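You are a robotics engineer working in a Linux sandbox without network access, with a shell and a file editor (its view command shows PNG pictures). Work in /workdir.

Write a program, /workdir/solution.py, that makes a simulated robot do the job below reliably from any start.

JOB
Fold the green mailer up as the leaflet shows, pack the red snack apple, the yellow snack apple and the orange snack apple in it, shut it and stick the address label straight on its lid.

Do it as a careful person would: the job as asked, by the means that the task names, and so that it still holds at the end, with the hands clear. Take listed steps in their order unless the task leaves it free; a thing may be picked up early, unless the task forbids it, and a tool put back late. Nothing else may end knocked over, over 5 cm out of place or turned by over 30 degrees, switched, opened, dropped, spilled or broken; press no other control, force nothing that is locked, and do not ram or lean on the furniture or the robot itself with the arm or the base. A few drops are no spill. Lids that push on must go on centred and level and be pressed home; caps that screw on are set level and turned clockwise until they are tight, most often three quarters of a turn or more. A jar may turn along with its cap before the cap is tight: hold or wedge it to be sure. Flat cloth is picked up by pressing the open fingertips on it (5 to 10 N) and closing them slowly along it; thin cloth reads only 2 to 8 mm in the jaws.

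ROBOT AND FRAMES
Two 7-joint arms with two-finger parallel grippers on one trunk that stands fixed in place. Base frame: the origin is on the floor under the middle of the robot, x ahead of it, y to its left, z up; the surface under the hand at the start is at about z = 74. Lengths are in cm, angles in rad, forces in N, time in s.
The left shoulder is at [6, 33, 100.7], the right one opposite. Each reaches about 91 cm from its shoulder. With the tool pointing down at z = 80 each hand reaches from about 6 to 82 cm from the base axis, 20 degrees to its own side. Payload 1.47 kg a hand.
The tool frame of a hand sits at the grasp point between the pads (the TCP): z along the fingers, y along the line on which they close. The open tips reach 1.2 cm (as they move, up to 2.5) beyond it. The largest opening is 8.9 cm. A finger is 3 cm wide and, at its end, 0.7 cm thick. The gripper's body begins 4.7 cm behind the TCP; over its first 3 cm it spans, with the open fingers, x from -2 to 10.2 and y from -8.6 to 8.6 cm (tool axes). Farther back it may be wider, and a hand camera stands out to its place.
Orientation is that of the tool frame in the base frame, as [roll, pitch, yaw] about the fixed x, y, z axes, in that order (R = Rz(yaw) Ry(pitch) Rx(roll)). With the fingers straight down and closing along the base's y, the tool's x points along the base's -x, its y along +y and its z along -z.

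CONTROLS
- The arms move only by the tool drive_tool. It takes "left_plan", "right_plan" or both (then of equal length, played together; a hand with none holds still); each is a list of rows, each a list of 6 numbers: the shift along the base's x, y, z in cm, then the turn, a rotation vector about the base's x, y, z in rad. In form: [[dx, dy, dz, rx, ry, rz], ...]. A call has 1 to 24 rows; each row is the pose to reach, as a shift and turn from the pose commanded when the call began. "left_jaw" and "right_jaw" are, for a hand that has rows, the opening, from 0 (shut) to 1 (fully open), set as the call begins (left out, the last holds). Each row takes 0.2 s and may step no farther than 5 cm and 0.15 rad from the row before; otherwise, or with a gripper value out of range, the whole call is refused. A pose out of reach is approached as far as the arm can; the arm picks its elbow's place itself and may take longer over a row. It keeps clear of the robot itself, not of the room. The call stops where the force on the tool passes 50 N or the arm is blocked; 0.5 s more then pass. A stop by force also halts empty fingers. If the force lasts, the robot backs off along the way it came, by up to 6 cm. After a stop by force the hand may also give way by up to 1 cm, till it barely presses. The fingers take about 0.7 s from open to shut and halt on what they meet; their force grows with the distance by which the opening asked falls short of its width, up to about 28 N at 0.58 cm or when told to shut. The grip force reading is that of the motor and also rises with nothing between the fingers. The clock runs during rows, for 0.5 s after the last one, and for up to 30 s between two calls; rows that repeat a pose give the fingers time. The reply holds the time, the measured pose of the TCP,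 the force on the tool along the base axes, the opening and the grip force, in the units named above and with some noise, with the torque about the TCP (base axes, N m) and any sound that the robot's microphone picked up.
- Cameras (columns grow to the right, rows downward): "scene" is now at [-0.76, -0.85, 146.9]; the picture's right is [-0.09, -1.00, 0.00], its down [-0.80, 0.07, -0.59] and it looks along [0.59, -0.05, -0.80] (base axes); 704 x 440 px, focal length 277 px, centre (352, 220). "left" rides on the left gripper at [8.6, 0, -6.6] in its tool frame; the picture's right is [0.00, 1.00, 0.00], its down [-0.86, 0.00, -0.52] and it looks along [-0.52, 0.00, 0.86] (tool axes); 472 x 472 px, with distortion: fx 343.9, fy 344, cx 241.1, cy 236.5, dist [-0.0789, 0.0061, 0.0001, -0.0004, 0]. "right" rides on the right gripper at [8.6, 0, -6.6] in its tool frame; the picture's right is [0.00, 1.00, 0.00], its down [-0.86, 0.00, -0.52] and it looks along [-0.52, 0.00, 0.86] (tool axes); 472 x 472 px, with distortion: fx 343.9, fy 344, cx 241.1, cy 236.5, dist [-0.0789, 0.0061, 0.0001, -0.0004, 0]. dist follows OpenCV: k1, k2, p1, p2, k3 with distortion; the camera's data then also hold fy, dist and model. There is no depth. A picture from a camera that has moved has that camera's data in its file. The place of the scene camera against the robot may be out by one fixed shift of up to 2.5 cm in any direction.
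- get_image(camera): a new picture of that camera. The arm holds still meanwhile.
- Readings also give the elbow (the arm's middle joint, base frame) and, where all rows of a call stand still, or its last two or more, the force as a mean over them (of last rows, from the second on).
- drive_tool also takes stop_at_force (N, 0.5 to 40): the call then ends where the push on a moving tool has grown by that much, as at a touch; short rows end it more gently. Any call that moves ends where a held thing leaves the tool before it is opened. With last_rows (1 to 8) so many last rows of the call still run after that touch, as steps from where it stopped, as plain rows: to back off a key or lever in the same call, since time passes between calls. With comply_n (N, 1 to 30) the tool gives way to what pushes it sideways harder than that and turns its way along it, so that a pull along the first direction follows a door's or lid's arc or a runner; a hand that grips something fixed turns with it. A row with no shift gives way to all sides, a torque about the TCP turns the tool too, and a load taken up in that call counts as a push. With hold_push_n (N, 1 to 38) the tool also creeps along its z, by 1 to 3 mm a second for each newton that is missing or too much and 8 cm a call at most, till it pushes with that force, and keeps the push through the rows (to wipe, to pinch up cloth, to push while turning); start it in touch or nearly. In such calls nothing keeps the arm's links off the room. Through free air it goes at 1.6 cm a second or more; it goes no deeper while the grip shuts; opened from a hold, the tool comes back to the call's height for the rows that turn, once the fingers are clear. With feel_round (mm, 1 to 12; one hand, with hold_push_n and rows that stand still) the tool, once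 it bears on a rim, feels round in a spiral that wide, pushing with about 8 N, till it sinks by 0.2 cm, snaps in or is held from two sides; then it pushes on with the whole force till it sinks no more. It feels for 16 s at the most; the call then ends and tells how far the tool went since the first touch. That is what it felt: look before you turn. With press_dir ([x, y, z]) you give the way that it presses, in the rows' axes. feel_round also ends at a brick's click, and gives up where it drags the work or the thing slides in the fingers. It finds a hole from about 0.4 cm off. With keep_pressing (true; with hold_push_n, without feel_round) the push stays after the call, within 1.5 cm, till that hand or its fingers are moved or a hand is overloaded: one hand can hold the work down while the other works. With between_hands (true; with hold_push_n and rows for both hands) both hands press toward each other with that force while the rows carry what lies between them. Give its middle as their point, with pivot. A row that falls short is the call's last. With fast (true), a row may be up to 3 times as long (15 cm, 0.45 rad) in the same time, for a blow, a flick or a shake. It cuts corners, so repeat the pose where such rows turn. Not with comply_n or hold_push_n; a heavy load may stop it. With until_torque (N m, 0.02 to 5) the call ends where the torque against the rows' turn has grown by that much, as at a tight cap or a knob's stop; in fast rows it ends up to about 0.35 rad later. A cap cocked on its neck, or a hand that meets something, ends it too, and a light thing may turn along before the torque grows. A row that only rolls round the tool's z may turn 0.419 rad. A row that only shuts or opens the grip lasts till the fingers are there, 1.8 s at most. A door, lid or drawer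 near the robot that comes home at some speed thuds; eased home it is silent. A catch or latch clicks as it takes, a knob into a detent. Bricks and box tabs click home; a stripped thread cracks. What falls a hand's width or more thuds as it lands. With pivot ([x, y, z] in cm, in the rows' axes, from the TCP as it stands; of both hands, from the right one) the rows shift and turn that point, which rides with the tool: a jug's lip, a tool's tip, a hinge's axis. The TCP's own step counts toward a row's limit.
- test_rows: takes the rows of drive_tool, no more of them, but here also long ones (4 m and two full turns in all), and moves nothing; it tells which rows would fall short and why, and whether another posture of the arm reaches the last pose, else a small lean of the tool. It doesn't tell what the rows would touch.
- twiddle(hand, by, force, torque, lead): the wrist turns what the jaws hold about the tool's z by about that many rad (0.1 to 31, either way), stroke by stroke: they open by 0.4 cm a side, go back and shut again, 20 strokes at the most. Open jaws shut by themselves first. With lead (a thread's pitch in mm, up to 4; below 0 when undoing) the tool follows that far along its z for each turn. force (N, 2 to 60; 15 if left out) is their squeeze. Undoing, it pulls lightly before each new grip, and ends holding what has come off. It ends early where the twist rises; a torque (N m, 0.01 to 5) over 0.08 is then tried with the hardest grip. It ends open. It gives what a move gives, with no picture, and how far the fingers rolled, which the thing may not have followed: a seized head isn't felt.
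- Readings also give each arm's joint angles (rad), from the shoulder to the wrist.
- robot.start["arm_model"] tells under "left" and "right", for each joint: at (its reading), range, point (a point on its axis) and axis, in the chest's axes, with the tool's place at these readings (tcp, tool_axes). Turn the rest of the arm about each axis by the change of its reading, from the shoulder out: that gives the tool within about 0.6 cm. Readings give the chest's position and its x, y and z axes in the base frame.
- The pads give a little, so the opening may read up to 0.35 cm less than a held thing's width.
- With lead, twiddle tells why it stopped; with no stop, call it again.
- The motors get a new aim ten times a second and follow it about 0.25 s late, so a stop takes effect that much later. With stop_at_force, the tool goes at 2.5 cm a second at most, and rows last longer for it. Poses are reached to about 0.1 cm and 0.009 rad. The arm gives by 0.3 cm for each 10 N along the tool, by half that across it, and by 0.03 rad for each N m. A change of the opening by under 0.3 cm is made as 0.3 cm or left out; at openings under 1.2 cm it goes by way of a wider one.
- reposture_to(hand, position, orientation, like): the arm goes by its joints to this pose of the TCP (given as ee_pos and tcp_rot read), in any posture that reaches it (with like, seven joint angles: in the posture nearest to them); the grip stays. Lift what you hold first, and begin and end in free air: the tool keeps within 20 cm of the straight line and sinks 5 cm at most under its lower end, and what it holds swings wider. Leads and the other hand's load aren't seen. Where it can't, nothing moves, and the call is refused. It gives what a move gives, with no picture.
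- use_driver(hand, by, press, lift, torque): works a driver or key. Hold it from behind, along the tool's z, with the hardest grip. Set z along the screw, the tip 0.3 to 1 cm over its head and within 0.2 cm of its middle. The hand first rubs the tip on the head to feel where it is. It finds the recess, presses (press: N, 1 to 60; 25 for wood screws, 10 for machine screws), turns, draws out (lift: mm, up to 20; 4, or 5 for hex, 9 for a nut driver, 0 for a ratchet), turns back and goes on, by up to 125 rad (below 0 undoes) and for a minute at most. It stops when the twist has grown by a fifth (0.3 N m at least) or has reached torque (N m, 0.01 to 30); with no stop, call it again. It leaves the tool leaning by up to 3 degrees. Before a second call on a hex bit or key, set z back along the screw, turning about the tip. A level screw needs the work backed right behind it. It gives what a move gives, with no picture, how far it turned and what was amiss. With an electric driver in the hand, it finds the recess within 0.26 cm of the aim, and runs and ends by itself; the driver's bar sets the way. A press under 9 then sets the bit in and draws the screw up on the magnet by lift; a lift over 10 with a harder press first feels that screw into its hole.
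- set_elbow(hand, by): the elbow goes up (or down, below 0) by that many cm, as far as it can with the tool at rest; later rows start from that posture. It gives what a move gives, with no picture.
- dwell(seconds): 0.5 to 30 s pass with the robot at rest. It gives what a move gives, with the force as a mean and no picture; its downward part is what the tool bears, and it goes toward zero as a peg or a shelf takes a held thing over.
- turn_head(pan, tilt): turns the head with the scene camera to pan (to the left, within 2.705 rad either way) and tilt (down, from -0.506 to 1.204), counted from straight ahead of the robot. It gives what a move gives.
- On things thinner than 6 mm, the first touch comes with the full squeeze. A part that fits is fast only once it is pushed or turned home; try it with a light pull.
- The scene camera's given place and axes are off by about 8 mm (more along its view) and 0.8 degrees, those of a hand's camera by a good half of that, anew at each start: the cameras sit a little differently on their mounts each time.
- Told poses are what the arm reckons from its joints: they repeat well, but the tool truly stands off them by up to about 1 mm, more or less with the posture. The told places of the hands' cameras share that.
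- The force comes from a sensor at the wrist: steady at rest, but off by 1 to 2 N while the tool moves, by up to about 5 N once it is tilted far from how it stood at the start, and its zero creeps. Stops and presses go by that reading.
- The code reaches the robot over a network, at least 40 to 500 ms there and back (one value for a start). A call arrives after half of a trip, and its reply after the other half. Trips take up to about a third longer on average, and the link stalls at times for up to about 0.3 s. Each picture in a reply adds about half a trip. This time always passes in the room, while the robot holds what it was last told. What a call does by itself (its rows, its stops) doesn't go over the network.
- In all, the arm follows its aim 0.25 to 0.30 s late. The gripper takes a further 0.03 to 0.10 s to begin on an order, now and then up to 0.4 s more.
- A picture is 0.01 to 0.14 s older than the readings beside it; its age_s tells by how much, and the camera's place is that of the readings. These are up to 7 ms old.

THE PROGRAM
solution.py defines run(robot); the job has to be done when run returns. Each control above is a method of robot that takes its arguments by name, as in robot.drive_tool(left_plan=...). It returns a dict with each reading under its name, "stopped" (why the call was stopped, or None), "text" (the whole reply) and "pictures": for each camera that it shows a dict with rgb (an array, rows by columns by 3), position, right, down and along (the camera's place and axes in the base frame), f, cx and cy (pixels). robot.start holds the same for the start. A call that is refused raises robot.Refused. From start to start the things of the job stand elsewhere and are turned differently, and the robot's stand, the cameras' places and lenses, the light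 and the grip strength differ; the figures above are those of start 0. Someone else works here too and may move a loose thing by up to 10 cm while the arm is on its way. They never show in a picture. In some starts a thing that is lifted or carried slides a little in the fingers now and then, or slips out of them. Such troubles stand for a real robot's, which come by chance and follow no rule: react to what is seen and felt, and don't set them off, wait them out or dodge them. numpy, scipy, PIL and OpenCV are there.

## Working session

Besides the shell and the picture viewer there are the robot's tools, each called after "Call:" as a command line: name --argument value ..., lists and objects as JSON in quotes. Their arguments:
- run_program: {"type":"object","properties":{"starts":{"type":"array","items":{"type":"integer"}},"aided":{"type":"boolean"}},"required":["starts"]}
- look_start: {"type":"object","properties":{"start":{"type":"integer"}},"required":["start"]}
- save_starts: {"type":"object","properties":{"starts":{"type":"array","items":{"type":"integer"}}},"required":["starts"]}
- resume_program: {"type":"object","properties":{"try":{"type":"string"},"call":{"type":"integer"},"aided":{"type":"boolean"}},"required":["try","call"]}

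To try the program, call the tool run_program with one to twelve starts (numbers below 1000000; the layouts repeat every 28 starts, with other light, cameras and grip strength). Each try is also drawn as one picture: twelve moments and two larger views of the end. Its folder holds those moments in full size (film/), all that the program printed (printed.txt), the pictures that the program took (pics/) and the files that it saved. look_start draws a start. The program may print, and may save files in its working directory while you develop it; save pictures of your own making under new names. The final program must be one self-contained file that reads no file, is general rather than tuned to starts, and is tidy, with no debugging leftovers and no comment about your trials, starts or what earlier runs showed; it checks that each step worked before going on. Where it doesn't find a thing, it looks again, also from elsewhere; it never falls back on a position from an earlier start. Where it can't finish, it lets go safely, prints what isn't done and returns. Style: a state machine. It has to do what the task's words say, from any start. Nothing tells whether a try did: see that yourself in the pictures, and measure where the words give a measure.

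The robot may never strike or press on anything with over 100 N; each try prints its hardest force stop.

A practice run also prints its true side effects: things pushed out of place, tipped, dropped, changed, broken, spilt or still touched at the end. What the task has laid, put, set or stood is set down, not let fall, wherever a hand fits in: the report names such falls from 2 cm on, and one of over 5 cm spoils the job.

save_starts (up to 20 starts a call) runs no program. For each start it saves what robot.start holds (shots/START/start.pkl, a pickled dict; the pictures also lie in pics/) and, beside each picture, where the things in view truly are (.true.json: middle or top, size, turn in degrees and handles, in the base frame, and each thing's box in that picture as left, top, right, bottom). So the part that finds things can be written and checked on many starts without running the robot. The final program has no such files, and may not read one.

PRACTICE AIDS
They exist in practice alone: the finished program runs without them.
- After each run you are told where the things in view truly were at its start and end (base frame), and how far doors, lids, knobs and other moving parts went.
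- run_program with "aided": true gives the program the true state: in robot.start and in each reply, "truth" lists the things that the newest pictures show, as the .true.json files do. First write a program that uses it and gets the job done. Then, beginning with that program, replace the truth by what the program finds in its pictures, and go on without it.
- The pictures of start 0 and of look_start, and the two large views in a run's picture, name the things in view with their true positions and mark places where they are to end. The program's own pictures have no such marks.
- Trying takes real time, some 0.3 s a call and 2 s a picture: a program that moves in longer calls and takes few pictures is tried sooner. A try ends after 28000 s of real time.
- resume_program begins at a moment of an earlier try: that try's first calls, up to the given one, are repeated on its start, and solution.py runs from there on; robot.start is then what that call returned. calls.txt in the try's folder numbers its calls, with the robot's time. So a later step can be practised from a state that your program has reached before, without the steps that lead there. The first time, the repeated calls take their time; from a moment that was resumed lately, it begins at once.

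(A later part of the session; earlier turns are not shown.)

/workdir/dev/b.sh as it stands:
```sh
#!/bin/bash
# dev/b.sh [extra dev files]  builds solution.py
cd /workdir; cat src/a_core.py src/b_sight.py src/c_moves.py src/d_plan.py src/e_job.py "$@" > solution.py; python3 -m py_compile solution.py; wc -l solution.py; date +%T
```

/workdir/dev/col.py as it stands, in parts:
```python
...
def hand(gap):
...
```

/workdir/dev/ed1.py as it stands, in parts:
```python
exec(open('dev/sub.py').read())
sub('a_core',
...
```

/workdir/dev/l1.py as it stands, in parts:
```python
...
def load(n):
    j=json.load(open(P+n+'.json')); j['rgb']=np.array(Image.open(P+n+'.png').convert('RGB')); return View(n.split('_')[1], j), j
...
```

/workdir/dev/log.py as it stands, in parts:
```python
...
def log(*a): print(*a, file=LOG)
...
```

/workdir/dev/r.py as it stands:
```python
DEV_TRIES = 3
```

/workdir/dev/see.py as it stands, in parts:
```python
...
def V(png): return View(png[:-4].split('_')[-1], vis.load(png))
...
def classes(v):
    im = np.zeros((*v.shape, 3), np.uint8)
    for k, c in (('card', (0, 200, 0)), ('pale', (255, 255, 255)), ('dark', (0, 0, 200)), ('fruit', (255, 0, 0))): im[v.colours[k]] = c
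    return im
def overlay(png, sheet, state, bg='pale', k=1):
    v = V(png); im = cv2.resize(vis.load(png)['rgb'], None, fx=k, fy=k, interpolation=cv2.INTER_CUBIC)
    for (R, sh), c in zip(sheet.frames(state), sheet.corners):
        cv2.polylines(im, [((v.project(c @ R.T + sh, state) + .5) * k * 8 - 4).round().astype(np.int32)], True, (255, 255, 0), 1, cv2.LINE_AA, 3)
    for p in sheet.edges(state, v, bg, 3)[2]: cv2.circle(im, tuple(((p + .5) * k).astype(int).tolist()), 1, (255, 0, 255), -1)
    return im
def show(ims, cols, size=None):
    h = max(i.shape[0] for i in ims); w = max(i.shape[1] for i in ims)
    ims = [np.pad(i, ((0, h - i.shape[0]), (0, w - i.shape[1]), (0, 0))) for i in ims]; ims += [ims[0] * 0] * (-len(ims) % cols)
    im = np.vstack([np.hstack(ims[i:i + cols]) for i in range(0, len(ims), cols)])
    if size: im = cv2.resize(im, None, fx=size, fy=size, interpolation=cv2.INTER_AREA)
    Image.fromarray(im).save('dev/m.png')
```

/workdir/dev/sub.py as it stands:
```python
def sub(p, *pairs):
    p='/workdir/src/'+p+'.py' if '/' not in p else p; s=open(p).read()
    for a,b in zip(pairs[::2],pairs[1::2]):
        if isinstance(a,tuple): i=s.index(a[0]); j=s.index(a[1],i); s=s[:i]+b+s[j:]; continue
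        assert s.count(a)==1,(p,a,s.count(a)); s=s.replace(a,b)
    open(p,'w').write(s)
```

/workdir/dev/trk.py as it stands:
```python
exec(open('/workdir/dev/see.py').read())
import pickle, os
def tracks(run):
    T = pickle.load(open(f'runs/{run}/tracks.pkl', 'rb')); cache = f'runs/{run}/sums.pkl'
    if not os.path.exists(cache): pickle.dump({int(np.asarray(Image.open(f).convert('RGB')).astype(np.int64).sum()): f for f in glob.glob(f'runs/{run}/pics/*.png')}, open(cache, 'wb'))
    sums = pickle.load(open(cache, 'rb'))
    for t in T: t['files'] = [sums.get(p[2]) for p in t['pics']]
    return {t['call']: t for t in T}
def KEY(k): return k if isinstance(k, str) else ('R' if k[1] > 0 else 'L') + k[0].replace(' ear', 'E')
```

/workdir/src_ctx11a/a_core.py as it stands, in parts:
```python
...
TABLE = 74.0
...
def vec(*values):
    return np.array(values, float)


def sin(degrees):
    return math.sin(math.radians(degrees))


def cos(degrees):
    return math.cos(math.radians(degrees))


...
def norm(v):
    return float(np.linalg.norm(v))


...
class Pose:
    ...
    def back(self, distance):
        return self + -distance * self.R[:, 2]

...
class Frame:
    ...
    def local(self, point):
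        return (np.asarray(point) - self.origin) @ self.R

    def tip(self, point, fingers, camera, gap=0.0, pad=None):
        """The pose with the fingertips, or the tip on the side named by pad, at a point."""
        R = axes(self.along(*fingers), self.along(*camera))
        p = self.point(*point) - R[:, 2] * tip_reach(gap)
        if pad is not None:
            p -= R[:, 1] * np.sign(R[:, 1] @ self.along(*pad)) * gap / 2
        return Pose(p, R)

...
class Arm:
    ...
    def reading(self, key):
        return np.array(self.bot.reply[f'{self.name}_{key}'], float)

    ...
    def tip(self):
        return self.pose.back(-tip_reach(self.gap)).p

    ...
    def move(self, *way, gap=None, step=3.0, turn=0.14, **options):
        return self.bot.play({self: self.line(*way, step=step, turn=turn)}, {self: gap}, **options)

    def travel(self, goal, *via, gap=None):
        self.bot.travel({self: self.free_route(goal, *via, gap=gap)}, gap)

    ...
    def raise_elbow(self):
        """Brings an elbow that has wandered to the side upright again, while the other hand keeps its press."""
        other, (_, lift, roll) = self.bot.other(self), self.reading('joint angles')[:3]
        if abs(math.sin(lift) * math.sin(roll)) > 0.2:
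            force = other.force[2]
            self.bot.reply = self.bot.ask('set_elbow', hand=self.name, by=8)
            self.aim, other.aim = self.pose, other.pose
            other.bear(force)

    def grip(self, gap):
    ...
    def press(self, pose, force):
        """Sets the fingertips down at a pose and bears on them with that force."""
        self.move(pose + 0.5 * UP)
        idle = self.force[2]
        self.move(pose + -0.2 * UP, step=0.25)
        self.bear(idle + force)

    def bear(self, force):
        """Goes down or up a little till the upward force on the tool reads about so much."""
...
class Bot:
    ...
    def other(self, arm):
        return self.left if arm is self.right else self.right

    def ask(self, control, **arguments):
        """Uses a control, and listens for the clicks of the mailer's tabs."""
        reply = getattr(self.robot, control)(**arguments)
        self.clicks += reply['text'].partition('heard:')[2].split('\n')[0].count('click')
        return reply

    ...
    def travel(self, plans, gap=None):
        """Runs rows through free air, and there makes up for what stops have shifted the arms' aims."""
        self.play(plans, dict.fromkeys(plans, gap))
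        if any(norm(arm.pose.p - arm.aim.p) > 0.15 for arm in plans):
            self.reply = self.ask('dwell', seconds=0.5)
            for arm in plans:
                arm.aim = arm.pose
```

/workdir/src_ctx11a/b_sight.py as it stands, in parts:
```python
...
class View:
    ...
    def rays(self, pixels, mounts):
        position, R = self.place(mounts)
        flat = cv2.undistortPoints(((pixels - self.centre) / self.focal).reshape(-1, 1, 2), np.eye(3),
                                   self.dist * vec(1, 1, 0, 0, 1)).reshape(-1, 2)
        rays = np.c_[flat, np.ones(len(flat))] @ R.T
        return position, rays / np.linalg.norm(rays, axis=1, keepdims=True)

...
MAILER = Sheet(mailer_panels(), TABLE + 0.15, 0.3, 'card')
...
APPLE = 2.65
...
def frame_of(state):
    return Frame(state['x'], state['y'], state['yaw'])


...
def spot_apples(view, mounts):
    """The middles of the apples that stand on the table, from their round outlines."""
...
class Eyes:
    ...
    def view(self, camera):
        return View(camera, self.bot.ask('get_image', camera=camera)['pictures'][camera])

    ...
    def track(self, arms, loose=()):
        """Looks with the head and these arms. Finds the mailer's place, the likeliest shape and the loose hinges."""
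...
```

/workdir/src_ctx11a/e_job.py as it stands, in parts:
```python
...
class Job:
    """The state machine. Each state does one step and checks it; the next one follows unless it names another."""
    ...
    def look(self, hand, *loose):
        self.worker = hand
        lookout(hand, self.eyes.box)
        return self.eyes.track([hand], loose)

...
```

```bash
cd /workdir; for s in 46 48; do echo "--- $s"; W=230 dev/lg.sh runs/051_start$s/log.txt '== front wall' 'TROUBLE' | head -40; done; cat dev/lg.sh
```

```text
--- 46
== front wall call 126 t=263 apples [[53.7, -63.2], [39.7, -63.2], [61.6, -59.2]]
 128 269s lookout/tr L [-16.84 -2.76 15.44] F[0 0 -1] g0.0
 129 272s lookout/tr L [-18.12 -2.97 16.95] F[0 0 -1] g0.0
SEE 131 (39.98,-23.16,267.8) err [0.05 -0.18 0.2 ] 0.2 tilt 0 | back=54
 132 277s pin_base/tr R [-1.1 2.51 10.09] F[-1 -1 0] g0.0
 133 278s front_wall/pin_base/press R [-1.19 2.51 1.61] F[-1 -1 0] g0.0
 134 280s front_wall/pin_base/press R [-1.16 2.53 1.17] F[0 -3 10] g0.0
 135 280s pin_base/press/bear R [-1.16 2.52 1.16] F[0 -5 17] g0.0
SEE 137 (39.98,-23.16,267.8) err [0.05 -0.18 0.1 ] 0.2 tilt 0 | back=54/53
 138 284s raise_front_wall/tr L [-3.23 -14.93 8.66] F[0 0 -1] g0.0 r [-1.16 2.53 1.16] F[0 -5 17] g0.0
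 139 285s set_elbow l [-3.21 -14.97 8.52] F[0 0 -1] g0.0 r [-1.16 2.53 1.16] F[0 -5 17] g0.0
 140 287s front_wall/raise_front_wall L [-3.22 -14.01 -3.48] F[0 0 -1] g0.0 r [-1.16 2.53 1.17] F[0 -5 17] g0.0
 141 292s front_wall/raise_front_wall L [-3.24 -5.81 4.92] F[-2 -3 0] g0.0 r [-1.1 2.87 1.16] F[-1 -1 16] g0.0
 142 294s front_wall/raise_front_wall L [-3.28 -13.96 6.11] F[0 0 -1] g0.0 r [-1.1 2.87 1.16] F[0 -1 16] g0.0
 143 297s poise_at_front_wall/tr L [-2.06 -13.67 8.88] F[0 0 -1] g0.0 r [-1.1 2.87 1.16] F[-1 -1 16] g0.0
SEE 145 (40.35,-23.26,267.6) err [-0.05 -0.25 0.1 ] -0.6 tilt 0 | front=51/51 back=54/52
 146 299s front_wall/pin_base R [-1.28 2.09 2.09] F[-1 -1 -1] g0.0
 147 300s front_wall/pin_base/press R [-1.06 4.32 1.22] F[0 -1 1] g0.0
 148 301s front_wall/pin_base/press R [-1.05 4.31 1.17] F[2 -7 22] g0.0
 149 302s poise_at_front_wall/tr L [-2. -13.65 8.96] F[0 0 -1] g0.0 r [-1.05 4.3 1.17] F[2 -8 23] g0.0
 150 304s front_wall/fold_front_wall L [-1.79 -10.66 5.48] F[1 0 -1] g0.0 STOP stopped in row 10 (right hand): the force on the tool passed its limit at 50 N (the readin
TROUBLE front wall stopped in row 10 (right hand): the force on the tool passed its limit at 50 N (the readings are from after the stop); the commanded pose is now the measured one
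== front wall call 162 t=324 apples [[53.7, -63.2], [39.7, -63.2], [61.6, -59.2]]
 164 327s lookout/tr L [-17.99 -2.86 17.04] F[0 1 0] g0.0
SEE 166 (41.70,-23.36,266.6) err [0.05 -0.2 0.1 ] -0.6 tilt 0 | front=51/51 back=50/49
 167 332s pin_base/tr R [-1.06 4.26 10.27] F[-1 -1 0] g0.0
 168 333s front_wall/pin_base/press R [-1.08 4.25 1.73] F[0 -1 0] g0.0
 169 334s front_wall/pin_base/press R [-1.11 4.24 1.2 ] F[0 -3 5] g0.0
 170 335s pin_base/press/bear R [-1.1 4.24 1.18] F[0 -5 12] g0.0
 171 336s pin_base/press/bear R [-1.1 4.24 1.16] F[1 -6 19] g0.0
 172 338s poise_at_front_wall/tr L [-1.9 -13.58 8.9 ] F[0 0 0] g0.0 r [-1.1 4.25 1.16] F[0 -6 18] g0.0
 173 344s front_wall/fold_front_wall L [-1.82 -3.27 5.23] F[0 -4 0] g0.0 r [-1.12 4.38 1.18] F[0 -4 17] g0.0
 174 346s front_wall/fold_front_wall L [-1.69 -1.18 3.16] F[-5 -9 19] g0.0 r [-1.03 4.57 1.18] F[0 -1 15] g0.0
 175 347s front_wall/fold_front_wall/bear L [-1.7 -0.98 2.66] F[-2 -5 14] g0.0 r [-1.03 4.56 1.18] F[0 -1 15] g0.0
 176 348s front_wall/fold_front_wall/bear L [-1.69 -0.93 2.6 ] F[-6 -7 19] g0.0 r [-1.03 4.56 1.18] F[0 0 15] g0.0
 177 349s front_wall/fold_front_wall/bear L [-1.7 -0.91 2.57] F[-7 -8 21] g0.0 r [-1.03 4.56 1.18] F[0 0 15] g0.0
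 178 350s front_wall/fold_front_wall/bear L [-1.69 -0.89 2.53] F[-9 -9 25] g0.0 r [-1.03 4.56 1.18] F[0 0 15] g0.0
 179 353s front_wall/fold_front_wall L [-1.9 -10.71 11.21] F[0 0 -1] g0.0 r [-1.02 4.57 1.18] F[0 -1 16] g0.0
 180 356s front_wall/fold_front_wall R [14.79 -0.64 16.55] F[-1 -1 0] g0.0
 181 359s lookout/tr L [-17.97 -2.98 16.97] F[0 0 0] g0.0
--- 48
== front wall call 81 t=178 apples [[50.3, -34.7], [38.0, -41.0], [66.0, -29.0]]
 83 185s lookout/tr L [-15.82 -2.72 19.54] F[0 0 0] g0.0
 84 187s lookout/tr L [-18.01 -2.97 16.97] F[0 0 0] g0.0
SEE 86 (34.41,0.36,-93.1) err [0.06 0.09 0.2 ] 0.1 tilt 0 | back=54/54
 87 194s pin_base/tr R [-1.07 2.47 10.12] F[0 0 0] g0.0
 88 195s front_wall/pin_base/press R [-1.14 2.47 1.69] F[-1 0 -1] g0.0
 89 196s front_wall/pin_base/press R [-1.12 2.48 1.25] F[0 0 5] g0.0
 90 197s pin_base/press/bear R [-1.12 2.48 1.22] F[2 -3 14] g0.0
 91 198s pin_base/press/bear R [-1.12 2.48 1.22] F[3 -4 18] g0.0
SEE 93 (34.44,0.43,-93.1) err [0.12 0.07 0.1 ] 0.1 tilt 0 | back=54/53
 94 202s raise_front_wall/tr L [-3.29 -14.94 8.54] F[0 0 0] g0.0 r [-1.06 2.47 1.22] F[3 -3 18] g0.0
 95 203s set_elbow l [-3.3 -14.95 8.53] F[0 0 0] g0.0 r [-1.06 2.47 1.22] F[3 -3 18] g0.0
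 96 205s front_wall/raise_front_wall L [-3.23 -13.88 -3.52] F[0 0 0] g0.0 r [-1.07 2.48 1.22] F[2 -3 18] g0.0
 97 210s front_wall/raise_front_wall L [-3.19 -5.75 4.86] F[0 -4 0] g0.0 r [-1.11 2.81 1.22] F[1 2 14] g0.0
 98 212s front_wall/raise_front_wall L [-3.23 -13.9 6.03] F[0 0 0] g0.0 r [-1.11 2.81 1.22] F[1 3 14] g0.0
 99 217s poise_at_front_wall/tr L [-2. -13.69 8.81] F[0 0 0] g0.0 r [-1.11 2.81 1.22] F[1 2 14] g0.0
SEE 101 (34.82,0.45,-93.7) err [0.04 0.08 0.1 ] -0.3 tilt 0 | front=53/51 back=54/52
 102 219s front_wall/pin_base R [-0.91 1.99 2. ] F[1 0 0] g0.0
 103 220s front_wall/pin_base/press R [-1.16 4.21 1.22] F[-1 -2 4] g0.0
 104 221s front_wall/pin_base/press R [-1.15 4.25 1.19] F[4 -5 23] g0.0
 105 224s poise_at_front_wall/tr L [-1.83 -13.65 8.91] F[0 0 0] g0.0 r [-1.16 4.27 1.19] F[4 -5 24] g0.0
 106 227s front_wall/fold_front_wall L [-1.81 -11.28 5.01] F[0 -1 0] g0.0 STOP stopped in row 9 (right hand): the force on the tool passed its limit at 50 N (the reading
TROUBLE front wall stopped in row 9 (right hand): the force on the tool passed its limit at 50 N (the readings are from after the stop); the commanded pose is now the measured one
== front wall call 117 t=248 apples [[50.3, -34.7], [38.0, -41.0], [66.0, -29.0]]
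 119 251s lookout/tr L [-17.96 -2.99 16.92] F[1 0 0] g0.0
SEE 121 (36.46,0.46,-94.3) err [0.05 0.04 0.1 ] 0.3 tilt 0 | front=51/50 back=51/50
 122 255s pin_base/tr R [-1.22 4.3 10.14] F[0 1 0] g0.0
 123 256s front_wall/pin_base/press R [-1.24 4.26 1.63] F[0 0 0] g0.0
 124 258s front_wall/pin_base/press R [-1.27 4.36 1.23] F[2 -1 7] g0.0
 125 259s pin_base/press/bear R [-1.28 4.36 1.21] F[4 -3 15] g0.0
 126 260s pin_base/press/bear R [-1.28 4.36 1.2 ] F[4 -4 18] g0.0
 127 261s poise_at_front_wall/tr L [-1.95 -13.69 8.84] F[1 0 0] g0.0 r [-1.29 4.36 1.2 ] F[4 -4 18] g0.0
 128 267s front_wall/fold_front_wall L [-1.85 -3.31 5.17] F[1 -3 2] g0.0 r [-1.41 4.52 1.22] F[3 -1 17] g0.0
 129 269s front_wall/fold_front_wall L [-1.84 -1.17 2.5 ] F[-2 -8 24] g0.0 r [-1.41 4.53 1.22] F[2 -1 15] g0.0
 130 270s front_wall/fold_front_wall/bear L [-1.83 -1.16 2.49] F[-3 -8 25] g0.0 r [-1.41 4.53 1.22] F[2 -1 16] g0.0
 131 274s front_wall/fold_front_wall L [-1.98 -10.88 11.13] F[0 0 0] g0.0 r [-1.41 4.54 1.22] F[3 -1 16] g0.0
 132 276s front_wall/fold_front_wall R [14.72 -0.71 16.53] F[0 0 0] g0.0
 133 278s lookout/tr L [-18.03 -3. 16.98] F[0 0 0] g0.0
SEE 135 (36.67,0.57,-94.7) err [0.07 0.04 0.1 ] -0.3 tilt 0 | front=89 back=51 RfrontE=-41/-39 LfrontE=-41/-39
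== right ears call 135 t=278 apples [[50.3, -34.7], [38.0, -41.0], [66.0, -29.0]]
#!/bin/bash
# dev/lg.sh log 'from-regex' 'to-regex' : compact log view
sed -n "/$2/,/${3:-^END}/p" $1 | grep -vE " pic (scene|left|right)| dwell" | sed -E 's/ J\[[^]]*\] E\[[^]]*\]//g; s/ mm [0-9.]+ stray [0-9.]+ cpu [0-9.]+//; s/travel\/travel/tr/; s/the force on the tool changed by as much.*//; s/  +/ /g; s/\[ /[/g' | cut -c1-${W:-200}
```

```bash
cd /workdir; for f in runs/0{49,50,51}_start*/log.txt; do echo -n "$(dirname $f | cut -c6-) "; grep -A1 "poise_at_front_wall" $f | grep -B1 fold_front_wall | grep poise | sed -E 's/.* [rl] \[[^]]*\] F(\[[^]]*\]).*/\1/' | tr -s ' ' | tr '\n' ' '; grep -c set_elbow $f; done | paste - - ; grep -h -B1 -A1 set_elbow runs/051_start{46,48}/log.txt | cut -c1-260; grep -h set_elbow -A2 runs/051_start46/calls.txt | cut -c1-300
```

```text
049_start0 [ 4 -4 17] 0	049_start1 [ 3 -5 16] 0
049_start10 [ 4 -4 19] 0	049_start12 [ 4 -4 19] [ 3 -5 18] 0
049_start14 [ 2 -5 17] 0	049_start3 [ 5 -5 18] 0
049_start7 [ 4 -5 17] 0	049_start8 [ 4 -5 17] 0
050_start14 [ 2 -6 19] 0	050_start16 [ 4 -5 17] 0
050_start18 0	050_start2 [ 5 -5 18] 0
050_start24 [ 5 -4 18] [ 5 -4 18] 0	050_start6 [ 5 -5 19] 0
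050_start8 [ 4 -4 17] 0	050_start9 [ 4 -5 17] 0
051_start32 [ 3 -5 18] 0	051_start33 [ 3 -4 19] [ 3 -3 19] 0
051_start39 [ 4 -6 17] 0	051_start41 [ 4 -6 17] 0
051_start44 [ 2 -6 20] 0	051_start45 [ 4 -5 18] 0
051_start46 [ 2 -8 23] [ 0 -6 18] 1	051_start48 [ 4 -5 24] [ 4 -4 18] 1
051_start49 [ 4 -4 19] 0	051_start50 [ 3 -5 17] 0
051_start53 [ 4 -5 18] 0	051_start54 [ 3 -4 18] 0
  138 284s raise_front_wall/travel/travel L [ -3.23 -14.93   8.66] F[ 0  0 -1] g0.0 J[ 2.2  0.6 -1.   2.   0.3  0.7  1.1] E[ -2  15 123] r [-1.16  2.53  1.16] F[ 0 -5 17] g0.0 J[-1.2  0.4  1.1  2.6  0.6  0.5  0.9] E[ 16 -45 126]
  139 285s set_elbow l [ -3.21 -14.97   8.52] F[ 0  0 -1] g0.0 J[ 1.8  0.4 -0.6  2.  -0.1  0.7  1.4] E[  4  17 125] r [-1.16  2.53  1.16] F[ 0 -5 17] g0.0 J[-1.2  0.4  1.1  2.6  0.6  0.5  0.9] E[ 16 -45 126]
  140 287s front_wall/raise_front_wall L [ -3.22 -14.01  -3.48] F[ 0  0 -1] g0.0 J[ 1.7  0.7 -0.5  2.  -0.   0.5  1.4] E[  5  11 120] r [-1.16  2.53  1.17] F[ 0 -5 17] g0.0 J[-1.2  0.4  1.1  2.6  0.6  0.5  0.9] E[ 16 -45 126]
--
  94 202s raise_front_wall/travel/travel L [ -3.29 -14.94   8.54] F[0 0 0] g0.0 J[ 0.8 -0.5  0.5  2.9 -0.2  0.6  1.4] E[ -2  38 129] r [-1.06  2.47  1.22] F[ 3 -3 18] g0.0 J[-0.1  0.4  0.9  2.4  1.7  0.2  0.6] E[ 21 -31 127]
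  95 203s set_elbow l [ -3.3  -14.95   8.53] F[0 0 0] g0.0 J[ 1.1 -0.4  0.2  2.9 -0.4  0.6  1.5] E[  2  39 130] r [-1.06  2.47  1.22] F[ 3 -3 18] g0.0 J[-0.2  0.4  0.9  2.4  1.7  0.2  0.6] E[ 21 -31 127]
  96 205s front_wall/raise_front_wall L [ -3.23 -13.88  -3.52] F[0 0 0] g0.0 J[ 0.8  0.1  0.3  2.7 -1.3  0.3  2.3] E[ 12  25 129] r [-1.07  2.48  1.22] F[ 2 -3 18] g0.0 J[-0.1  0.4  0.9  2.4  1.7  0.2  0.6] E[ 21 -31 127]
139 285.1 s set_elbow
140 286.8 s drive_tool
141 291.8 s drive_tool
```

```bash
cd /workdir; W=200 dev/lg.sh runs/051_start33/log.txt '== place' '== right wing' | head -150
```

```text
== place call 334 t=638 apples [[38.9, -41.5], [61.0, -39.5], [66.9, -31.5]]
 336 640s place/ready/hold L [-7.25 5.41 16.92] F[0 0 -1] g0.31
 337 642s lookout/tr R [18. -3.02 16.94] F[0 1 0] g0.0
SEE 339 (48.19,-0.21,-91.1) err [0.09 -0.08 0.2 ] 1.1 tilt 0 | front=89 back=88/90 lid=3/0 Router=90 Rtop=85/88 Rinner=95 RfrontE=92 RbackE=95 Louter=90/90 Ltop=85/89 Linner=95/91 LfrontE=92 LbackE=95
 340 644s place/stand_aside/let_go L [-7.3 5.8 16.89] F[0 0 -1] g0.31
 341 646s let_go/leave_lid/grip L [-7.36 5.8 16.91] F[0 0 0] g4.01
 342 647s stand_aside/let_go/leave_lid L [-19.71 5.57 23.98] F[0 0 -1] g4.01
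 343 652s stand_aside/tr L [-38.03 -11.88 38.61] F[0 0 0] g4.01
 344 653s lookout/tr R [17.97 -3.03 16.93] F[0 0 0] g0.0
SEE 346 (48.34,-0.34,-90.0) err [0.06 -0.14 0.1 ] -0.0 tilt 0 | front=89/89 back=89/90 lid=3/-0 Router=90/90 Rtop=85/88 Rinner=95/91 RfrontE=92/90 RbackE=95/90 Louter=90 Ltop=85 Linner=95 LfrontE=92 L
== pack call 346 t=653 apples [[38.9, -41.5], [61.0, -39.5], [66.9, -31.5]]
 347 656s look_inside/tr R [3.01 -4.5 16.94] F[0 1 0] g0.0
SEE 349 (48.19,-0.30,-90.3) err [0.1 0.01 0.1 ] 0.3 tilt 0 | front=89/89 back=89 lid=3/-0 Router=90/90 Rtop=85/88 Rinner=95/91 RfrontE=92/90 RbackE=95/90 Louter=90 Ltop=85/89 Linner=95 LfrontE=92 Lbac
 351 663s pick/tr R [31.11 15.55 13.65] F[0 1 1] g8.88
 352 664s pick/tr R [31.11 18.83 13.65] F[0 1 1] g8.88
 354 665s pack/pick/take_apple R [30.91 17.29 8.5 ] F[0 1 2] g8.88
 355 668s pack/pick/take_apple R [31.15 18.93 2.72] F[0 1 1] g8.88
 356 670s pick/take_apple/grip R [31.09 19.2 1.73] F[0 1 1] g5.16
 357 672s pack/pick/take_apple R [31.1 19.16 12.66] F[0 1 0] g5.16
 358 676s approach/tr R [-4.9 -4.7 11.74] F[-1 1 0] g5.11
SEE 359 (48.32,-0.14,-90.0) err [0.26 -0.12 0.1 ] -0.0 tilt 0 | front=89/89 back=89/90 lid=3/-0 Router=90 Rtop=85/88 Rinner=95 RfrontE=92/90 RbackE=95 Louter=90/90 Ltop=85/89 Linner=95/91 LfrontE=92 L
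 360 678s pack/set_apple_down R [-3.04 0.92 9.21] F[0 2 1] g5.11
 361 683s pack/set_apple_down R [-4.56 2.1 2.04] F[0 2 1] g5.11 STOP stopped in row 21 (right hand): 
 362 684s pack/set_apple_down/grip R [-4.52 2.07 2.15] F[0 2 1] g5.76
 363 685s pack/set_apple_down R [-2.92 0.95 9.32] F[0 2 1] g5.76
 364 687s pack R [-4.74 -4.67 11.86] F[0 2 1] g5.81
== pack call 364 t=687 apples [[38.9, -41.5], [61.0, -39.5]]
 365 693s look_inside/tr R [1.53 -7.78 15.63] F[1 0 0] g0.0
 366 695s look_inside/tr R [3.05 -4.49 17.01] F[0 1 0] g0.0
SEE 368 (48.29,-0.23,-90.3) err [0.07 0.11 0.1 ] 0.3 tilt 0 | front=89/89 back=89 lid=3/-1 Router=90/90 Rtop=85/88 Rinner=95/91 RfrontE=92/90 RbackE=95 Louter=90 Ltop=85/89 Linner=95 LfrontE=92 LbackE
 370 702s pick/tr R [39.14 12.96 15.82] F[0 0 0] g8.88
 371 703s pick/tr R [39.14 12.95 13.74] F[1 0 -1] g8.88
 373 704s pack/pick/take_apple R [37.88 13.75 8.57] F[1 0 0] g8.88
 374 708s pack/pick/take_apple R [39.17 13.01 2.76] F[1 0 0] g8.88
 375 709s pick/take_apple/grip R [39.43 12.89 1.79] F[0 0 0] g5.33
 376 711s pack/pick/take_apple R [39.44 12.95 12.77] F[0 0 -2] g5.33
 377 714s approach/tr R [4.18 -4.65 11.8 ] F[0 1 0] g5.33
SEE 378 (48.41,-0.05,-90.1) err [0.25 -0.01 0.1 ] 0.1 tilt 0 | front=89/89 back=89/90 lid=3/-1 Router=90/90 Rtop=85/88 Rinner=95/91 RfrontE=92/90 RbackE=95/90 Louter=90 Ltop=85 Linner=95 LfrontE=92 Lb
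 379 716s pack/set_apple_down R [2.59 0.91 9.34] F[1 0 0] g5.33
 380 721s pack/set_apple_down R [3.92 2.14 2.1 ] F[1 0 1] g5.33 STOP stopped in row 21 (right hand): 
 381 722s pack/set_apple_down/grip R [3.89 2.12 2.22] F[1 0 1] g6.0
 382 723s pack/set_apple_down R [2.6 0.8 9.47] F[1 1 0] g6.0
 383 725s pack R [4.19 -4.66 11.95] F[1 0 0] g6.0
== pack call 383 t=725 apples [[38.9, -41.5]]
 384 731s look_inside/tr R [3.28 -4.45 21.81] F[1 1 0] g0.0
 385 733s look_inside/tr R [3.07 -4.48 16.99] F[0 0 0] g0.0
SEE 387 (48.34,-0.24,-90.3) err [0.06 0.06 0.1 ] 0.3 tilt 0 | front=89/89 back=89/90 lid=3/-2 Router=90/90 Rtop=85/88 Rinner=95/91 RfrontE=92/90 RbackE=95 Louter=90 Ltop=85/89 Linner=95 LfrontE=92 Lba
 389 740s pick/tr R [40.75 -9.36 13.74] F[0 1 1] g8.88
 391 741s pack/pick/take_apple R [40.38 -9.42 8.7 ] F[0 0 0] g8.88
 392 744s pack/pick/take_apple R [40.72 -9.27 2.72] F[0 1 0] g8.88
 393 746s pick/take_apple/grip R [40.79 -9.25 1.74] F[1 0 3] g5.16
 394 748s pack/pick/take_apple R [40.76 -9.29 12.72] F[1 1 0] g5.16
 395 751s approach/tr R [-0.26 -4.81 11.81] F[0 1 0] g5.16
SEE 396 (48.43,-0.07,-90.3) err [0.23 -0.03 0.1 ] 0.3 tilt 0 | front=89/89 back=89/90 lid=3/-2 Router=90 Rtop=85/88 Rinner=95/91 RfrontE=92/90 RbackE=95 Louter=90/90 Ltop=85/89 Linner=95/91 LfrontE=92
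 397 754s pack/set_apple_down R [-0.23 -2.97 9.49] F[0 1 0] g5.16
 398 759s pack/set_apple_down R [-0.34 -2.47 2.07] F[0 1 1] g5.16 STOP stopped in row 21 (right hand): 
 399 760s pack/set_apple_down/grip R [-0.34 -2.47 2.19] F[0 1 0] g5.83
 400 761s pack/set_apple_down R [-0.22 -2.94 9.61] F[0 1 1] g5.83
 401 763s pack R [-0.21 -4.89 11.72] F[0 1 0] g5.83
== pack call 401 t=763 apples []
 402 770s look_inside/tr R [3.07 -4.52 22. ] F[0 1 1] g0.0
 403 772s look_inside/tr R [3.03 -4.52 17.04] F[0 0 1] g0.0
SEE 405 (48.33,-0.27,-90.3) err [0.03 0.07 0.1 ] 0.3 tilt 0 | front=89/89 back=89 lid=3/-2 Router=90/90 Rtop=85/88 Rinner=95/91 RfrontE=92/90 RbackE=95 Louter=90 Ltop=85/89 Linner=95 LfrontE=92 LbackE
 407 777s stand_aside/tr R [37.76 -11.12 38.45] F[0 1 0] g0.0
 409 783s find_apples/tr R [51.55 -15.51 28.73] F[0 1 0] g8.88
 411 787s stand_aside/tr R [37.83 -11.09 39.77] F[0 1 0] g8.88
 412 791s find_apples/tr R [49.98 7.41 28.71] F[0 0 1] g8.88
 414 796s stand_aside/tr R [37.82 -11.16 39.75] F[0 1 0] g8.88
 415 800s find_apples/tr R [21.97 7.3 28.74] F[0 1 1] g8.88
 417 804s stand_aside/tr R [37.81 -11.06 39.75] F[0 1 0] g8.88
 418 808s find_apples/tr R [25.13 -16.71 28.71] F[1 1 0] g8.88
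 420 812s stand_aside/tr R [37.84 -11.11 39.71] F[0 0 0] g8.88
 421 816s find_apples/tr L [-55.5 -13.16 28.82] F[0 0 -1] g8.88
 423 820s stand_aside/tr L [-38.16 -11.56 39.79] F[0 0 -1] g8.88
 424 824s find_apples/tr L [-50.61 6.87 28.76] F[0 0 0] g8.88
 426 829s stand_aside/tr L [-38.21 -11.52 39.81] F[0 0 -1] g8.88
 427 833s find_apples/tr L [-22.61 7.03 28.82] F[0 0 -1] g8.88
 429 837s stand_aside/tr L [-38.2 -11.54 39.78] F[0 0 -1] g8.88
 430 841s find_apples/tr L [-25.44 -17. 28.74] F[0 0 -1] g8.88
TROUBLE pack an apple is missing
 432 845s stand_aside/tr L [-38.19 -11.53 39.77] F[0 0 -1] g8.88
SEE 433 (48.54,-0.07,-90.1) err [0.23 -0.14 0.1 ] 0.1 tilt 0 | front=89 back=89 lid=3 Router=90 Rtop=85 Rinner=95 RfrontE=92 RbackE=95 Louter=90 Ltop=85 Linner=95 LfrontE=92 LbackE=95 [(46.2, 0.2, 76.
 434 849s lookout/tr R [18.03 -3. 16.9 ] F[0 0 0] g0.0
SEE 436 (48.48,-0.27,-90.2) err [0.03 -0.08 0.1 ] 0.2 tilt 0 | front=89/89 back=89/90 lid=3/-2 Router=90/90 Rtop=85/88 Rinner=95/91 RfrontE=92 RbackE=95 Louter=90 Ltop=85/89 Linner=95/91 LfrontE=92 Lb
 437 853s stand_aside/tr R [37.78 -11.34 38.49] F[0 1 0] g0.0
== pack call 437 t=853 apples []
 438 856s look_inside/tr R [3.05 -4.42 17.07] F[0 1 0] g0.0
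SEE 440 (48.37,-0.23,-90.3) err [0.07 0.03 0.1 ] 0.3 tilt 0 | front=89/89 back=89/90 lid=3/-2 Router=90/90 Rtop=85/88 Rinner=95/91 RfrontE=92/90 RbackE=95 Louter=90 Ltop=85/89 Linner=95/91 LfrontE=92 
== right wing call 440 t=856 apples []
```

```bash
cd /workdir; ls runs/051_start33/pics | wc -l; python3 - <<'EOF'
import pickle, glob, numpy as np, json
from PIL import Image
tr = pickle.load(open('runs/051_start33/tracks.pkl','rb'))
files = sorted(glob.glob('runs/051_start33/pics/*.png'))
sums = {int(np.asarray(Image.open(f).convert('RGB')).astype(np.int64).sum()): f for f in files}
for t in tr:
    if t['call'] in (387,405,440): print(t['call'], [(c, sums.get(s)) for _,c,s in t['pics']], t['truth'].get('A'))
EOF
cat dev/ov.py | head -40
```

```text
326
387 [('scene', 'runs/051_start33/pics/415_scene.png'), ('right', 'runs/051_start33/pics/416_right.png')] {(50.1, -3.8, 76.9), (38.8, -41.3, 76.6), (50.2, 4.2, 76.8)}
405 [('scene', 'runs/051_start33/pics/433_scene.png'), ('right', 'runs/051_start33/pics/434_right.png')] {(50.1, -3.8, 76.9), (46.2, 0.2, 76.9), (50.2, 4.2, 76.8)}
440 [('scene', 'runs/051_start33/pics/469_scene.png'), ('right', 'runs/051_start33/pics/470_right.png')] {(50.1, -3.8, 76.9), (46.2, 0.2, 76.9), (50.2, 4.2, 76.8)}
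# ov.py [-c] run:call ... overlays of the belief (-c: with colour classes)
exec(open('/workdir/dev/trk.py').read())
ims = []; C = '-c' in sys.argv; H = '-h' in sys.argv
for a in sys.argv[1:]:
    if a[0] == '-': continue
    run, calls = a.split(':'); T = tracks(run)
    for c in calls.split(','):
        t = T[int(c)]
        for f in t['files'][H:]:
            im = overlay(f, MAILER, t['after']); k = classes(V(f))
            if 'scene' in f: im, k = [cv2.resize(x[70:340, 215:485], (472, 472), interpolation=cv2.INTER_CUBIC) for x in (im, k)]
            cv2.putText(im, f'{run[-2:]}:{c} {f[-13:-4]}', (4, 16), 0, .5, (255, 0, 0), 1); ims += [im] + [k] * C
show(ims, 4, 0.8)
```

```bash
cd /workdir; cat dev/trk.py; cat > /tmp/ap.py <<'EOF'
exec(open('/workdir/dev/trk.py').read())
ims=[]
for run in sorted(glob.glob('runs/05[01]_start*')):
    T = tracks(run[5:]); txt = open(run+'/log.txt').read()
    calls = [int(m) for m in re.findall(r'look_inside[^\n]*\n(?:  \d+ \d+s pic[^\n]*\n)+SEE (\d+)', txt)]
    out=[]
    for c in calls:
        t = T[c]
        if t['after']['lid'] > 50: continue
        box = frame_of(t['after']); v = V(t['files'][1])
        A = [box.local((*a,0))[:2] for a in spot_apples(v, t['after'])]
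        n = sum((np.abs(a) < (10,6.5)).all() for a in A)
        As = [box.local((*a,0))[:2] for a in spot_apples(V(t['files'][0]), t['after'])]
        out.append((n, sum((np.abs(a) < (10,6.5)).all() for a in As)))
        last = t
    print(run, [(int(a),int(b)) for a,b in out])
t = tracks('051_start33')
for c in (405,440):
    f = t[c]['files'][1]; ims += [overlay(f, MAILER, t[c]['after']), classes(V(f))]
show(ims, 4, 0.9)
EOF
python3 /tmp/ap.py
```

```text
exec(open('/workdir/dev/see.py').read())
import pickle, os
def tracks(run):
    T = pickle.load(open(f'runs/{run}/tracks.pkl', 'rb')); cache = f'runs/{run}/sums.pkl'
    if not os.path.exists(cache): pickle.dump({int(np.asarray(Image.open(f).convert('RGB')).astype(np.int64).sum()): f for f in glob.glob(f'runs/{run}/pics/*.png')}, open(cache, 'wb'))
    sums = pickle.load(open(cache, 'rb'))
    for t in T: t['files'] = [sums.get(p[2]) for p in t['pics']]
    return {t['call']: t for t in T}
def KEY(k): return k if isinstance(k, str) else ('R' if k[1] > 0 else 'L') + k[0].replace(' ear', 'E')
runs/050_start14 [(0, 0), (2, 2), (3, 3)]
runs/050_start16 [(0, 0), (2, 2), (3, 3)]
runs/050_start18 []
runs/050_start2 [(1, 1), (2, 2), (3, 3)]
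runs/050_start24 [(1, 1), (2, 2), (3, 3)]
runs/050_start6 [(0, 0), (1, 1), (2, 2), (3, 3)]
runs/050_start8 [(0, 0), (1, 1), (2, 2), (2, 3)]
runs/050_start9 [(1, 1), (2, 2), (3, 2)]
runs/051_start32 [(0, 0), (1, 1), (2, 2), (3, 3)]
runs/051_start33 [(0, 0), (1, 1), (2, 2), (2, 3), (3, 3)]
runs/051_start39 [(0, 0), (1, 1), (2, 2), (3, 3)]
runs/051_start41 [(0, 0), (1, 1), (2, 2), (3, 3)]
runs/051_start44 [(0, 0), (1, 1), (2, 2), (3, 3)]
runs/051_start45 [(0, 0), (1, 1), (2, 2), (3, 3)]
runs/051_start46 [(0, 0), (1, 1), (2, 2), (3, 3)]
runs/051_start48 [(0, 0), (1, 1), (2, 2), (3, 3)]
runs/051_start49 [(0, 0), (1, 1), (2, 2), (3, 3)]
runs/051_start50 [(0, 0), (1, 1), (2, 2), (3, 3)]
runs/051_start53 [(0, 0), (1, 1), (2, 2), (3, 3)]
runs/051_start54 [(0, 0), (1, 0), (2, 2), (3, 3)]
```

View /workdir/dev/m.png

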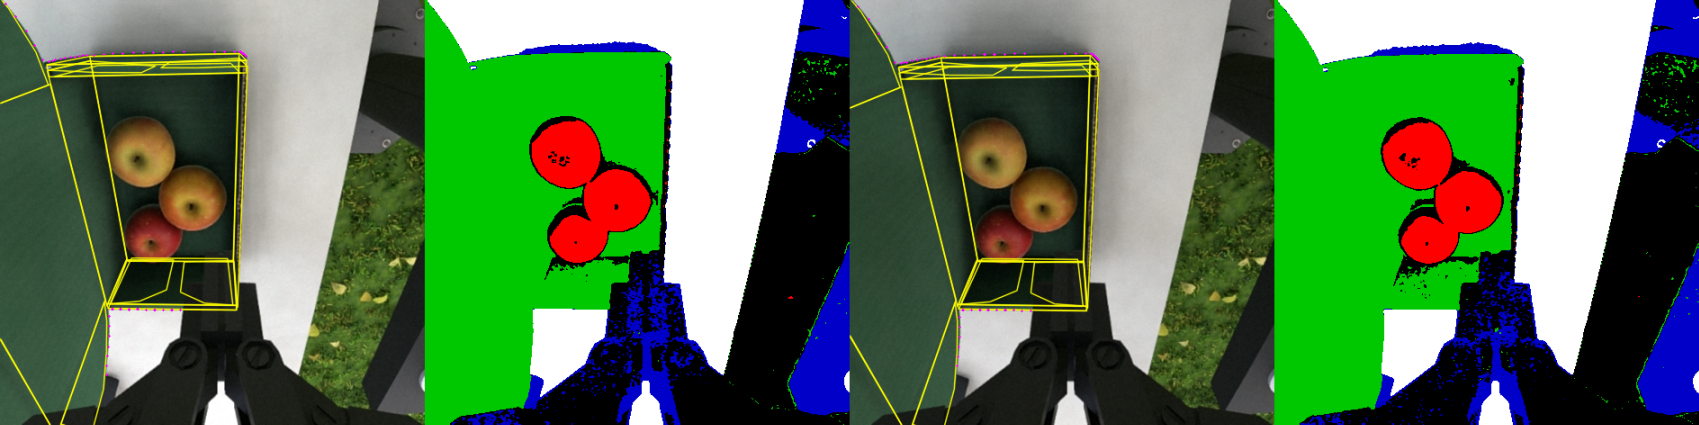

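```bash
cd /workdir; cat > /tmp/ap2.py <<'EOF'
exec(open('/workdir/dev/trk.py').read())
def dbg(view, mounts):
    mask = cv2.morphologyEx(view.colours['fruit'].astype(np.uint8), cv2.MORPH_OPEN, np.ones((3, 3), np.uint8))
    height, apples = TABLE + APPLE, []; box = frame_of(mounts); out = []
    for contour in cv2.findContours(mask, cv2.RETR_EXTERNAL, cv2.CHAIN_APPROX_NONE)[0]:
        blob = cv2.drawContours(np.zeros_like(mask), [contour], 0, 1, -1)
        depth = cv2.distanceTransform(np.pad(blob, 1), cv2.DIST_L2, 5)[1:-1, 1:-1]
        eye, rim = view.rays(contour[:, 0].astype(float), mounts)
        while depth.max() > 4:
            row, column = np.unravel_index(depth.argmax(), depth.shape)
            ray = view.rays(vec(column, row), mounts)[1][0]
            distance = (height - eye[2]) / min(ray[2], -0.05)
            radius = APPLE * view.focal[0] / distance
            r = depth.max() / radius
            if not 0.65 * radius < depth.max() < 1.5 * radius:
                if r > .4: out.append(f'size {r:.2f}')
                break
            cv2.circle(depth, (int(column), int(row)), round(1.25 * radius), 0, -1)
            fit = least_squares(lambda xy: np.linalg.norm(np.cross(rim, vec(*xy, height) - eye), axis=1) - APPLE,
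                                (eye + distance * ray)[:2], loss='cauchy', f_scale=0.25)
            out.append(f'({r:.2f} in {(np.abs(fit.fun) < 0.45).sum()/radius:.1f} {box.local((*fit.x,0))[:2].round(1)} from {box.local(eye + distance * ray)[:2].round(1)})')
    return out
for run in sorted(glob.glob('runs/05[01]_start*')):
    T = tracks(run[5:]); txt = open(run+'/log.txt').read()
    calls = [int(m) for m in re.findall(r'look_inside[^\n]*\n(?:  \d+ \d+s pic[^\n]*\n)+SEE (\d+)', txt)]
    calls = [c for c in calls if T[c]['after']['lid'] < 50]
    for c in calls[-2 if '33' in run else -1:]:
        t = T[c]; print(run[5:], c, *dbg(V(t['files'][1]), t['after']))
EOF
python3 /tmp/ap2.py
```

```text
050_start14 366 (0.91 in 5.4 [-1.1 -2. ] from [-0.9 -2. ]) (0.92 in 5.4 [-4.9  1.6] from [-5.2  2. ]) (1.03 in 6.4 [3.1 1.9] from [3.2 1.8])
050_start16 361 (0.91 in 5.5 [-1.1 -1.9] from [-0.9 -2.1]) (0.93 in 5.4 [-4.9  1.6] from [-5.2  2. ]) (1.02 in 6.1 [3.3 1.6] from [3.4 1.6])
050_start2 373 (0.95 in 5.9 [-1. -2.] from [-0.8 -2.1]) (0.94 in 5.8 [-5.   1.7] from [-5.3  2.2]) (0.97 in 5.8 [3.1 1.7] from [3.1 1.7])
050_start24 397 (0.90 in 6.3 [-1.3 -2. ] from [-1.1 -2.1]) (0.92 in 6.0 [-5.2  1.6] from [-5.4  2.1]) (1.01 in 6.2 [3.2 1.5] from [3.2 1.6])
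050_start6 389 (0.88 in 4.9 [-1.3 -1.8] from [-1.  -1.8]) (0.87 in 5.1 [-4.8  1.7] from [-5.   2.3]) (1.00 in 6.1 [3.3 1.9] from [3.3 1.9])
050_start8 385 (1.04 in 6.9 [3.1 1.6] from [3.2 1.7]) (1.03 in 6.2 [-0.9 -1.9] from [-1.1 -2. ]) (0.86 in 6.8 [-0.9 -1.9] from [-5.2  2.1])
050_start9 394 (1.08 in 6.7 [3.1 1.7] from [3.3 1.8]) (1.04 in 4.9 [-1.  -1.8] from [-1. -2.]) (0.93 in 5.4 [-4.9  1.9] from [-5.3  2. ])
051_start32 391 (0.97 in 5.7 [-0.5 -2. ] from [-0.5 -2. ]) (0.97 in 5.7 [-4.7  1.9] from [-4.9  2.2]) (1.12 in 6.7 [3.8 1.8] from [3.8 1.9])
051_start33 405 (1.04 in 6.8 [2.9 1.9] from [3.  1.9]) (1.01 in 6.0 [-1.3 -1.7] from [-1.4 -1.9]) (0.84 in 6.6 [-1.3 -1.7] from [-5.6  2.1])
051_start33 440 (1.01 in 6.0 [-1.4 -1.9] from [-1.4 -1.9]) (0.83 in 4.0 [-5.   1.7] from [-5.6  2.2]) (1.02 in 6.2 [2.9 1.9] from [2.9 1.8])
051_start39 368 (1.03 in 5.7 [-0.7 -2.1] from [-0.6 -2.1]) (0.90 in 4.5 [-4.8  1.7] from [-5.3  2. ]) (1.08 in 6.3 [3.5 1.8] from [3.6 1.8])
051_start41 377 (1.06 in 6.2 [2.8 1.7] from [2.8 2.1]) (1.00 in 6.6 [-1.1 -2. ] from [-1.3 -2.1]) (0.89 in 4.4 [-5.   1.8] from [-5.6  2.2])
051_start44 372 (0.91 in 5.9 [-1.2 -1.9] from [-1.  -1.9]) (0.92 in 5.3 [-5.1  1.6] from [-5.4  2. ]) (1.02 in 6.2 [3.1 1.8] from [3.1 1.8])
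051_start45 364 (0.94 in 5.7 [-5.5  2.4] from [-5.4  2.4]) (0.94 in 5.5 [-1.1 -2.1] from [-1.  -2.1]) (1.03 in 6.2 [2.9 1.9] from [2.9 1.9])
051_start46 445 (0.94 in 5.9 [-1.1 -1.9] from [-1.  -1.9]) (0.91 in 5.7 [-5.   1.7] from [-5.2  2.2]) (1.04 in 6.2 [3.1 1.9] from [3.2 1.9])
051_start48 413 (0.99 in 5.5 [-1.1 -2. ] from [-1.1 -2.1]) (0.96 in 5.7 [-5.4  1.7] from [-5.6  1.8]) (0.95 in 5.9 [3.  1.6] from [2.9 1.7])
051_start49 389 (0.94 in 5.5 [-1.1 -1.9] from [-1.1 -2. ]) (0.90 in 5.5 [-4.9  1.7] from [-5.1  2.1]) (1.04 in 6.3 [3.2 1.7] from [3.2 1.6])
051_start50 391 (0.98 in 5.7 [-1.1 -2. ] from [-1.2 -2. ]) (0.91 in 5.0 [-5.   1.8] from [-5.3  2.2]) (0.95 in 5.8 [3.2 1.6] from [3.1 1.7])
051_start53 389 (1.02 in 6.7 [3.2 1.7] from [3.3 1.8]) (0.91 in 6.3 [-1.  -1.7] from [-0.9 -1.9]) (0.99 in 5.8 [-5.2  1.6] from [-5.5  1.9])
051_start54 372 (0.93 in 5.9 [-1.2 -2. ] from [-1.  -1.9]) (0.92 in 5.0 [-5.2  1.6] from [-5.6  1.9]) (1.01 in 6.3 [3.1 1.8] from [3.  1.9])
```

```bash
cd /workdir; python3 - <<'EOF'
exec(open('dev/sub.py').read())
sub('a_core', '''        """Brings an elbow that has wandered to the side upright again, while the other hand keeps its press."""
        other, (_, lift, roll) = self.bot.other(self), self.reading('joint angles')[:3]
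        if abs(math.sin(lift) * math.sin(roll)) > 0.2:
            force = other.force[2]
            self.bot.reply = self.bot.ask('set_elbow', hand=self.name, by=8)
            self.aim, other.aim = self.pose, other.pose
            other.bear(force)
''', '''        """Brings an elbow that has wandered to the side upright again."""
        _, lift, roll = self.reading('joint angles')[:3]
        if abs(math.sin(lift) * math.sin(roll)) > 0.2:
            self.bot.reply = self.bot.ask('set_elbow', hand=self.name, by=8)
            self.aim = self.pose
''')
sub('b_sight', '''    height, apples = TABLE + APPLE, []
''', '''    height, apples = TABLE + APPLE, []

    def misses(middle, eye, rim):
        return np.linalg.norm(np.cross(rim, vec(*middle, height) - eye), axis=1) - APPLE

''', '''            fit = least_squares(lambda xy: np.linalg.norm(np.cross(rim, vec(*xy, height) - eye), axis=1) - APPLE,
                                (eye + distance * ray)[:2], loss='cauchy', f_scale=0.25)
''', '''            middle = (eye + distance * ray)[:2]
            fit = least_squares(misses, middle, loss='cauchy', f_scale=0.25,
                                args=(eye, rim[misses(middle, eye, rim) < 1.5]))
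''')
EOF
python3 /tmp/ap.py | tr '\n' ' ' | sed 's/runs\///g'; cat dev/res.sh; ls runs/051_start45/snap*shut*; cat > dev/x1.py <<'EOF'


def _exp(self):
    box = self.look(self.right); hand = self.left; F = box
    def at(x): return F.tip((x, -2.4, 11.2), (0, .72, -.69), -Y)
    hand.travel(at(5.5).back(7), gap=0)
    for w in (88, 78, 65, 45):
        hand.move(at(5.5)); hand.move(at(8.5 + 5 * cos(w)), step=0.6); self.eyes.track([self.right])
        hand.move(at(5.5), at(5.5).back(7)); self.eyes.track([self.right])
    return 'done'
Job.shut = _exp
EOF
```

```text
050_start14 [(0, 0), (2, 2), (3, 3)] 050_start16 [(0, 0), (2, 2), (3, 3)] 050_start18 [] 050_start2 [(1, 1), (2, 2), (3, 3)] 050_start24 [(1, 1), (2, 2), (3, 3)] 050_start6 [(0, 0), (1, 1), (2, 2), (3, 3)] 050_start8 [(0, 0), (1, 1), (2, 2), (3, 3)] 050_start9 [(1, 1), (2, 2), (3, 3)] 051_start32 [(0, 0), (1, 1), (2, 2), (3, 3)] 051_start33 [(0, 0), (1, 1), (2, 2), (3, 3), (3, 3)] 051_start39 [(0, 0), (1, 1), (2, 2), (3, 3)] 051_start41 [(0, 0), (1, 1), (2, 2), (3, 3)] 051_start44 [(0, 0), (1, 1), (2, 2), (3, 3)] 051_start45 [(0, 0), (1, 1), (2, 2), (3, 3)] 051_start46 [(0, 0), (1, 1), (2, 2), (3, 3)] 051_start48 [(0, 0), (1, 1), (2, 2), (3, 3)] 051_start49 [(0, 0), (1, 1), (2, 2), (3, 3)] 051_start50 [(0, 0), (1, 1), (2, 2), (3, 3)] 051_start53 [(0, 0), (1, 1), (2, 2), (3, 3)] 051_start54 [(0, 0), (1, 0), (2, 2), (3, 3)] #!/bin/bash
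# dev/res.sh snapfile [python line] : builds a solution that resumes from that snapshot
cd /workdir; echo "SNAP = pickle.loads(zlib.decompress(base64.b64decode('$(cat $1)')))" > dev/r.py; echo "$2" >> dev/r.py; dev/b.sh dev/log.py dev/r.py
runs/051_start45/snap_430_shut.txt
```

```bash
cd /workdir; dev/res.sh runs/051_start45/snap_430_shut.txt "$(cat dev/x1.py)
DEV_TRIES = 1"; grep -E "^(429|430|431) " runs/051_start45/calls.txt
```

```text
2414 solution.py
18:33:00
429 791.4 s get_image
430 791.6 s get_image
431 792.8 s drive_tool
```

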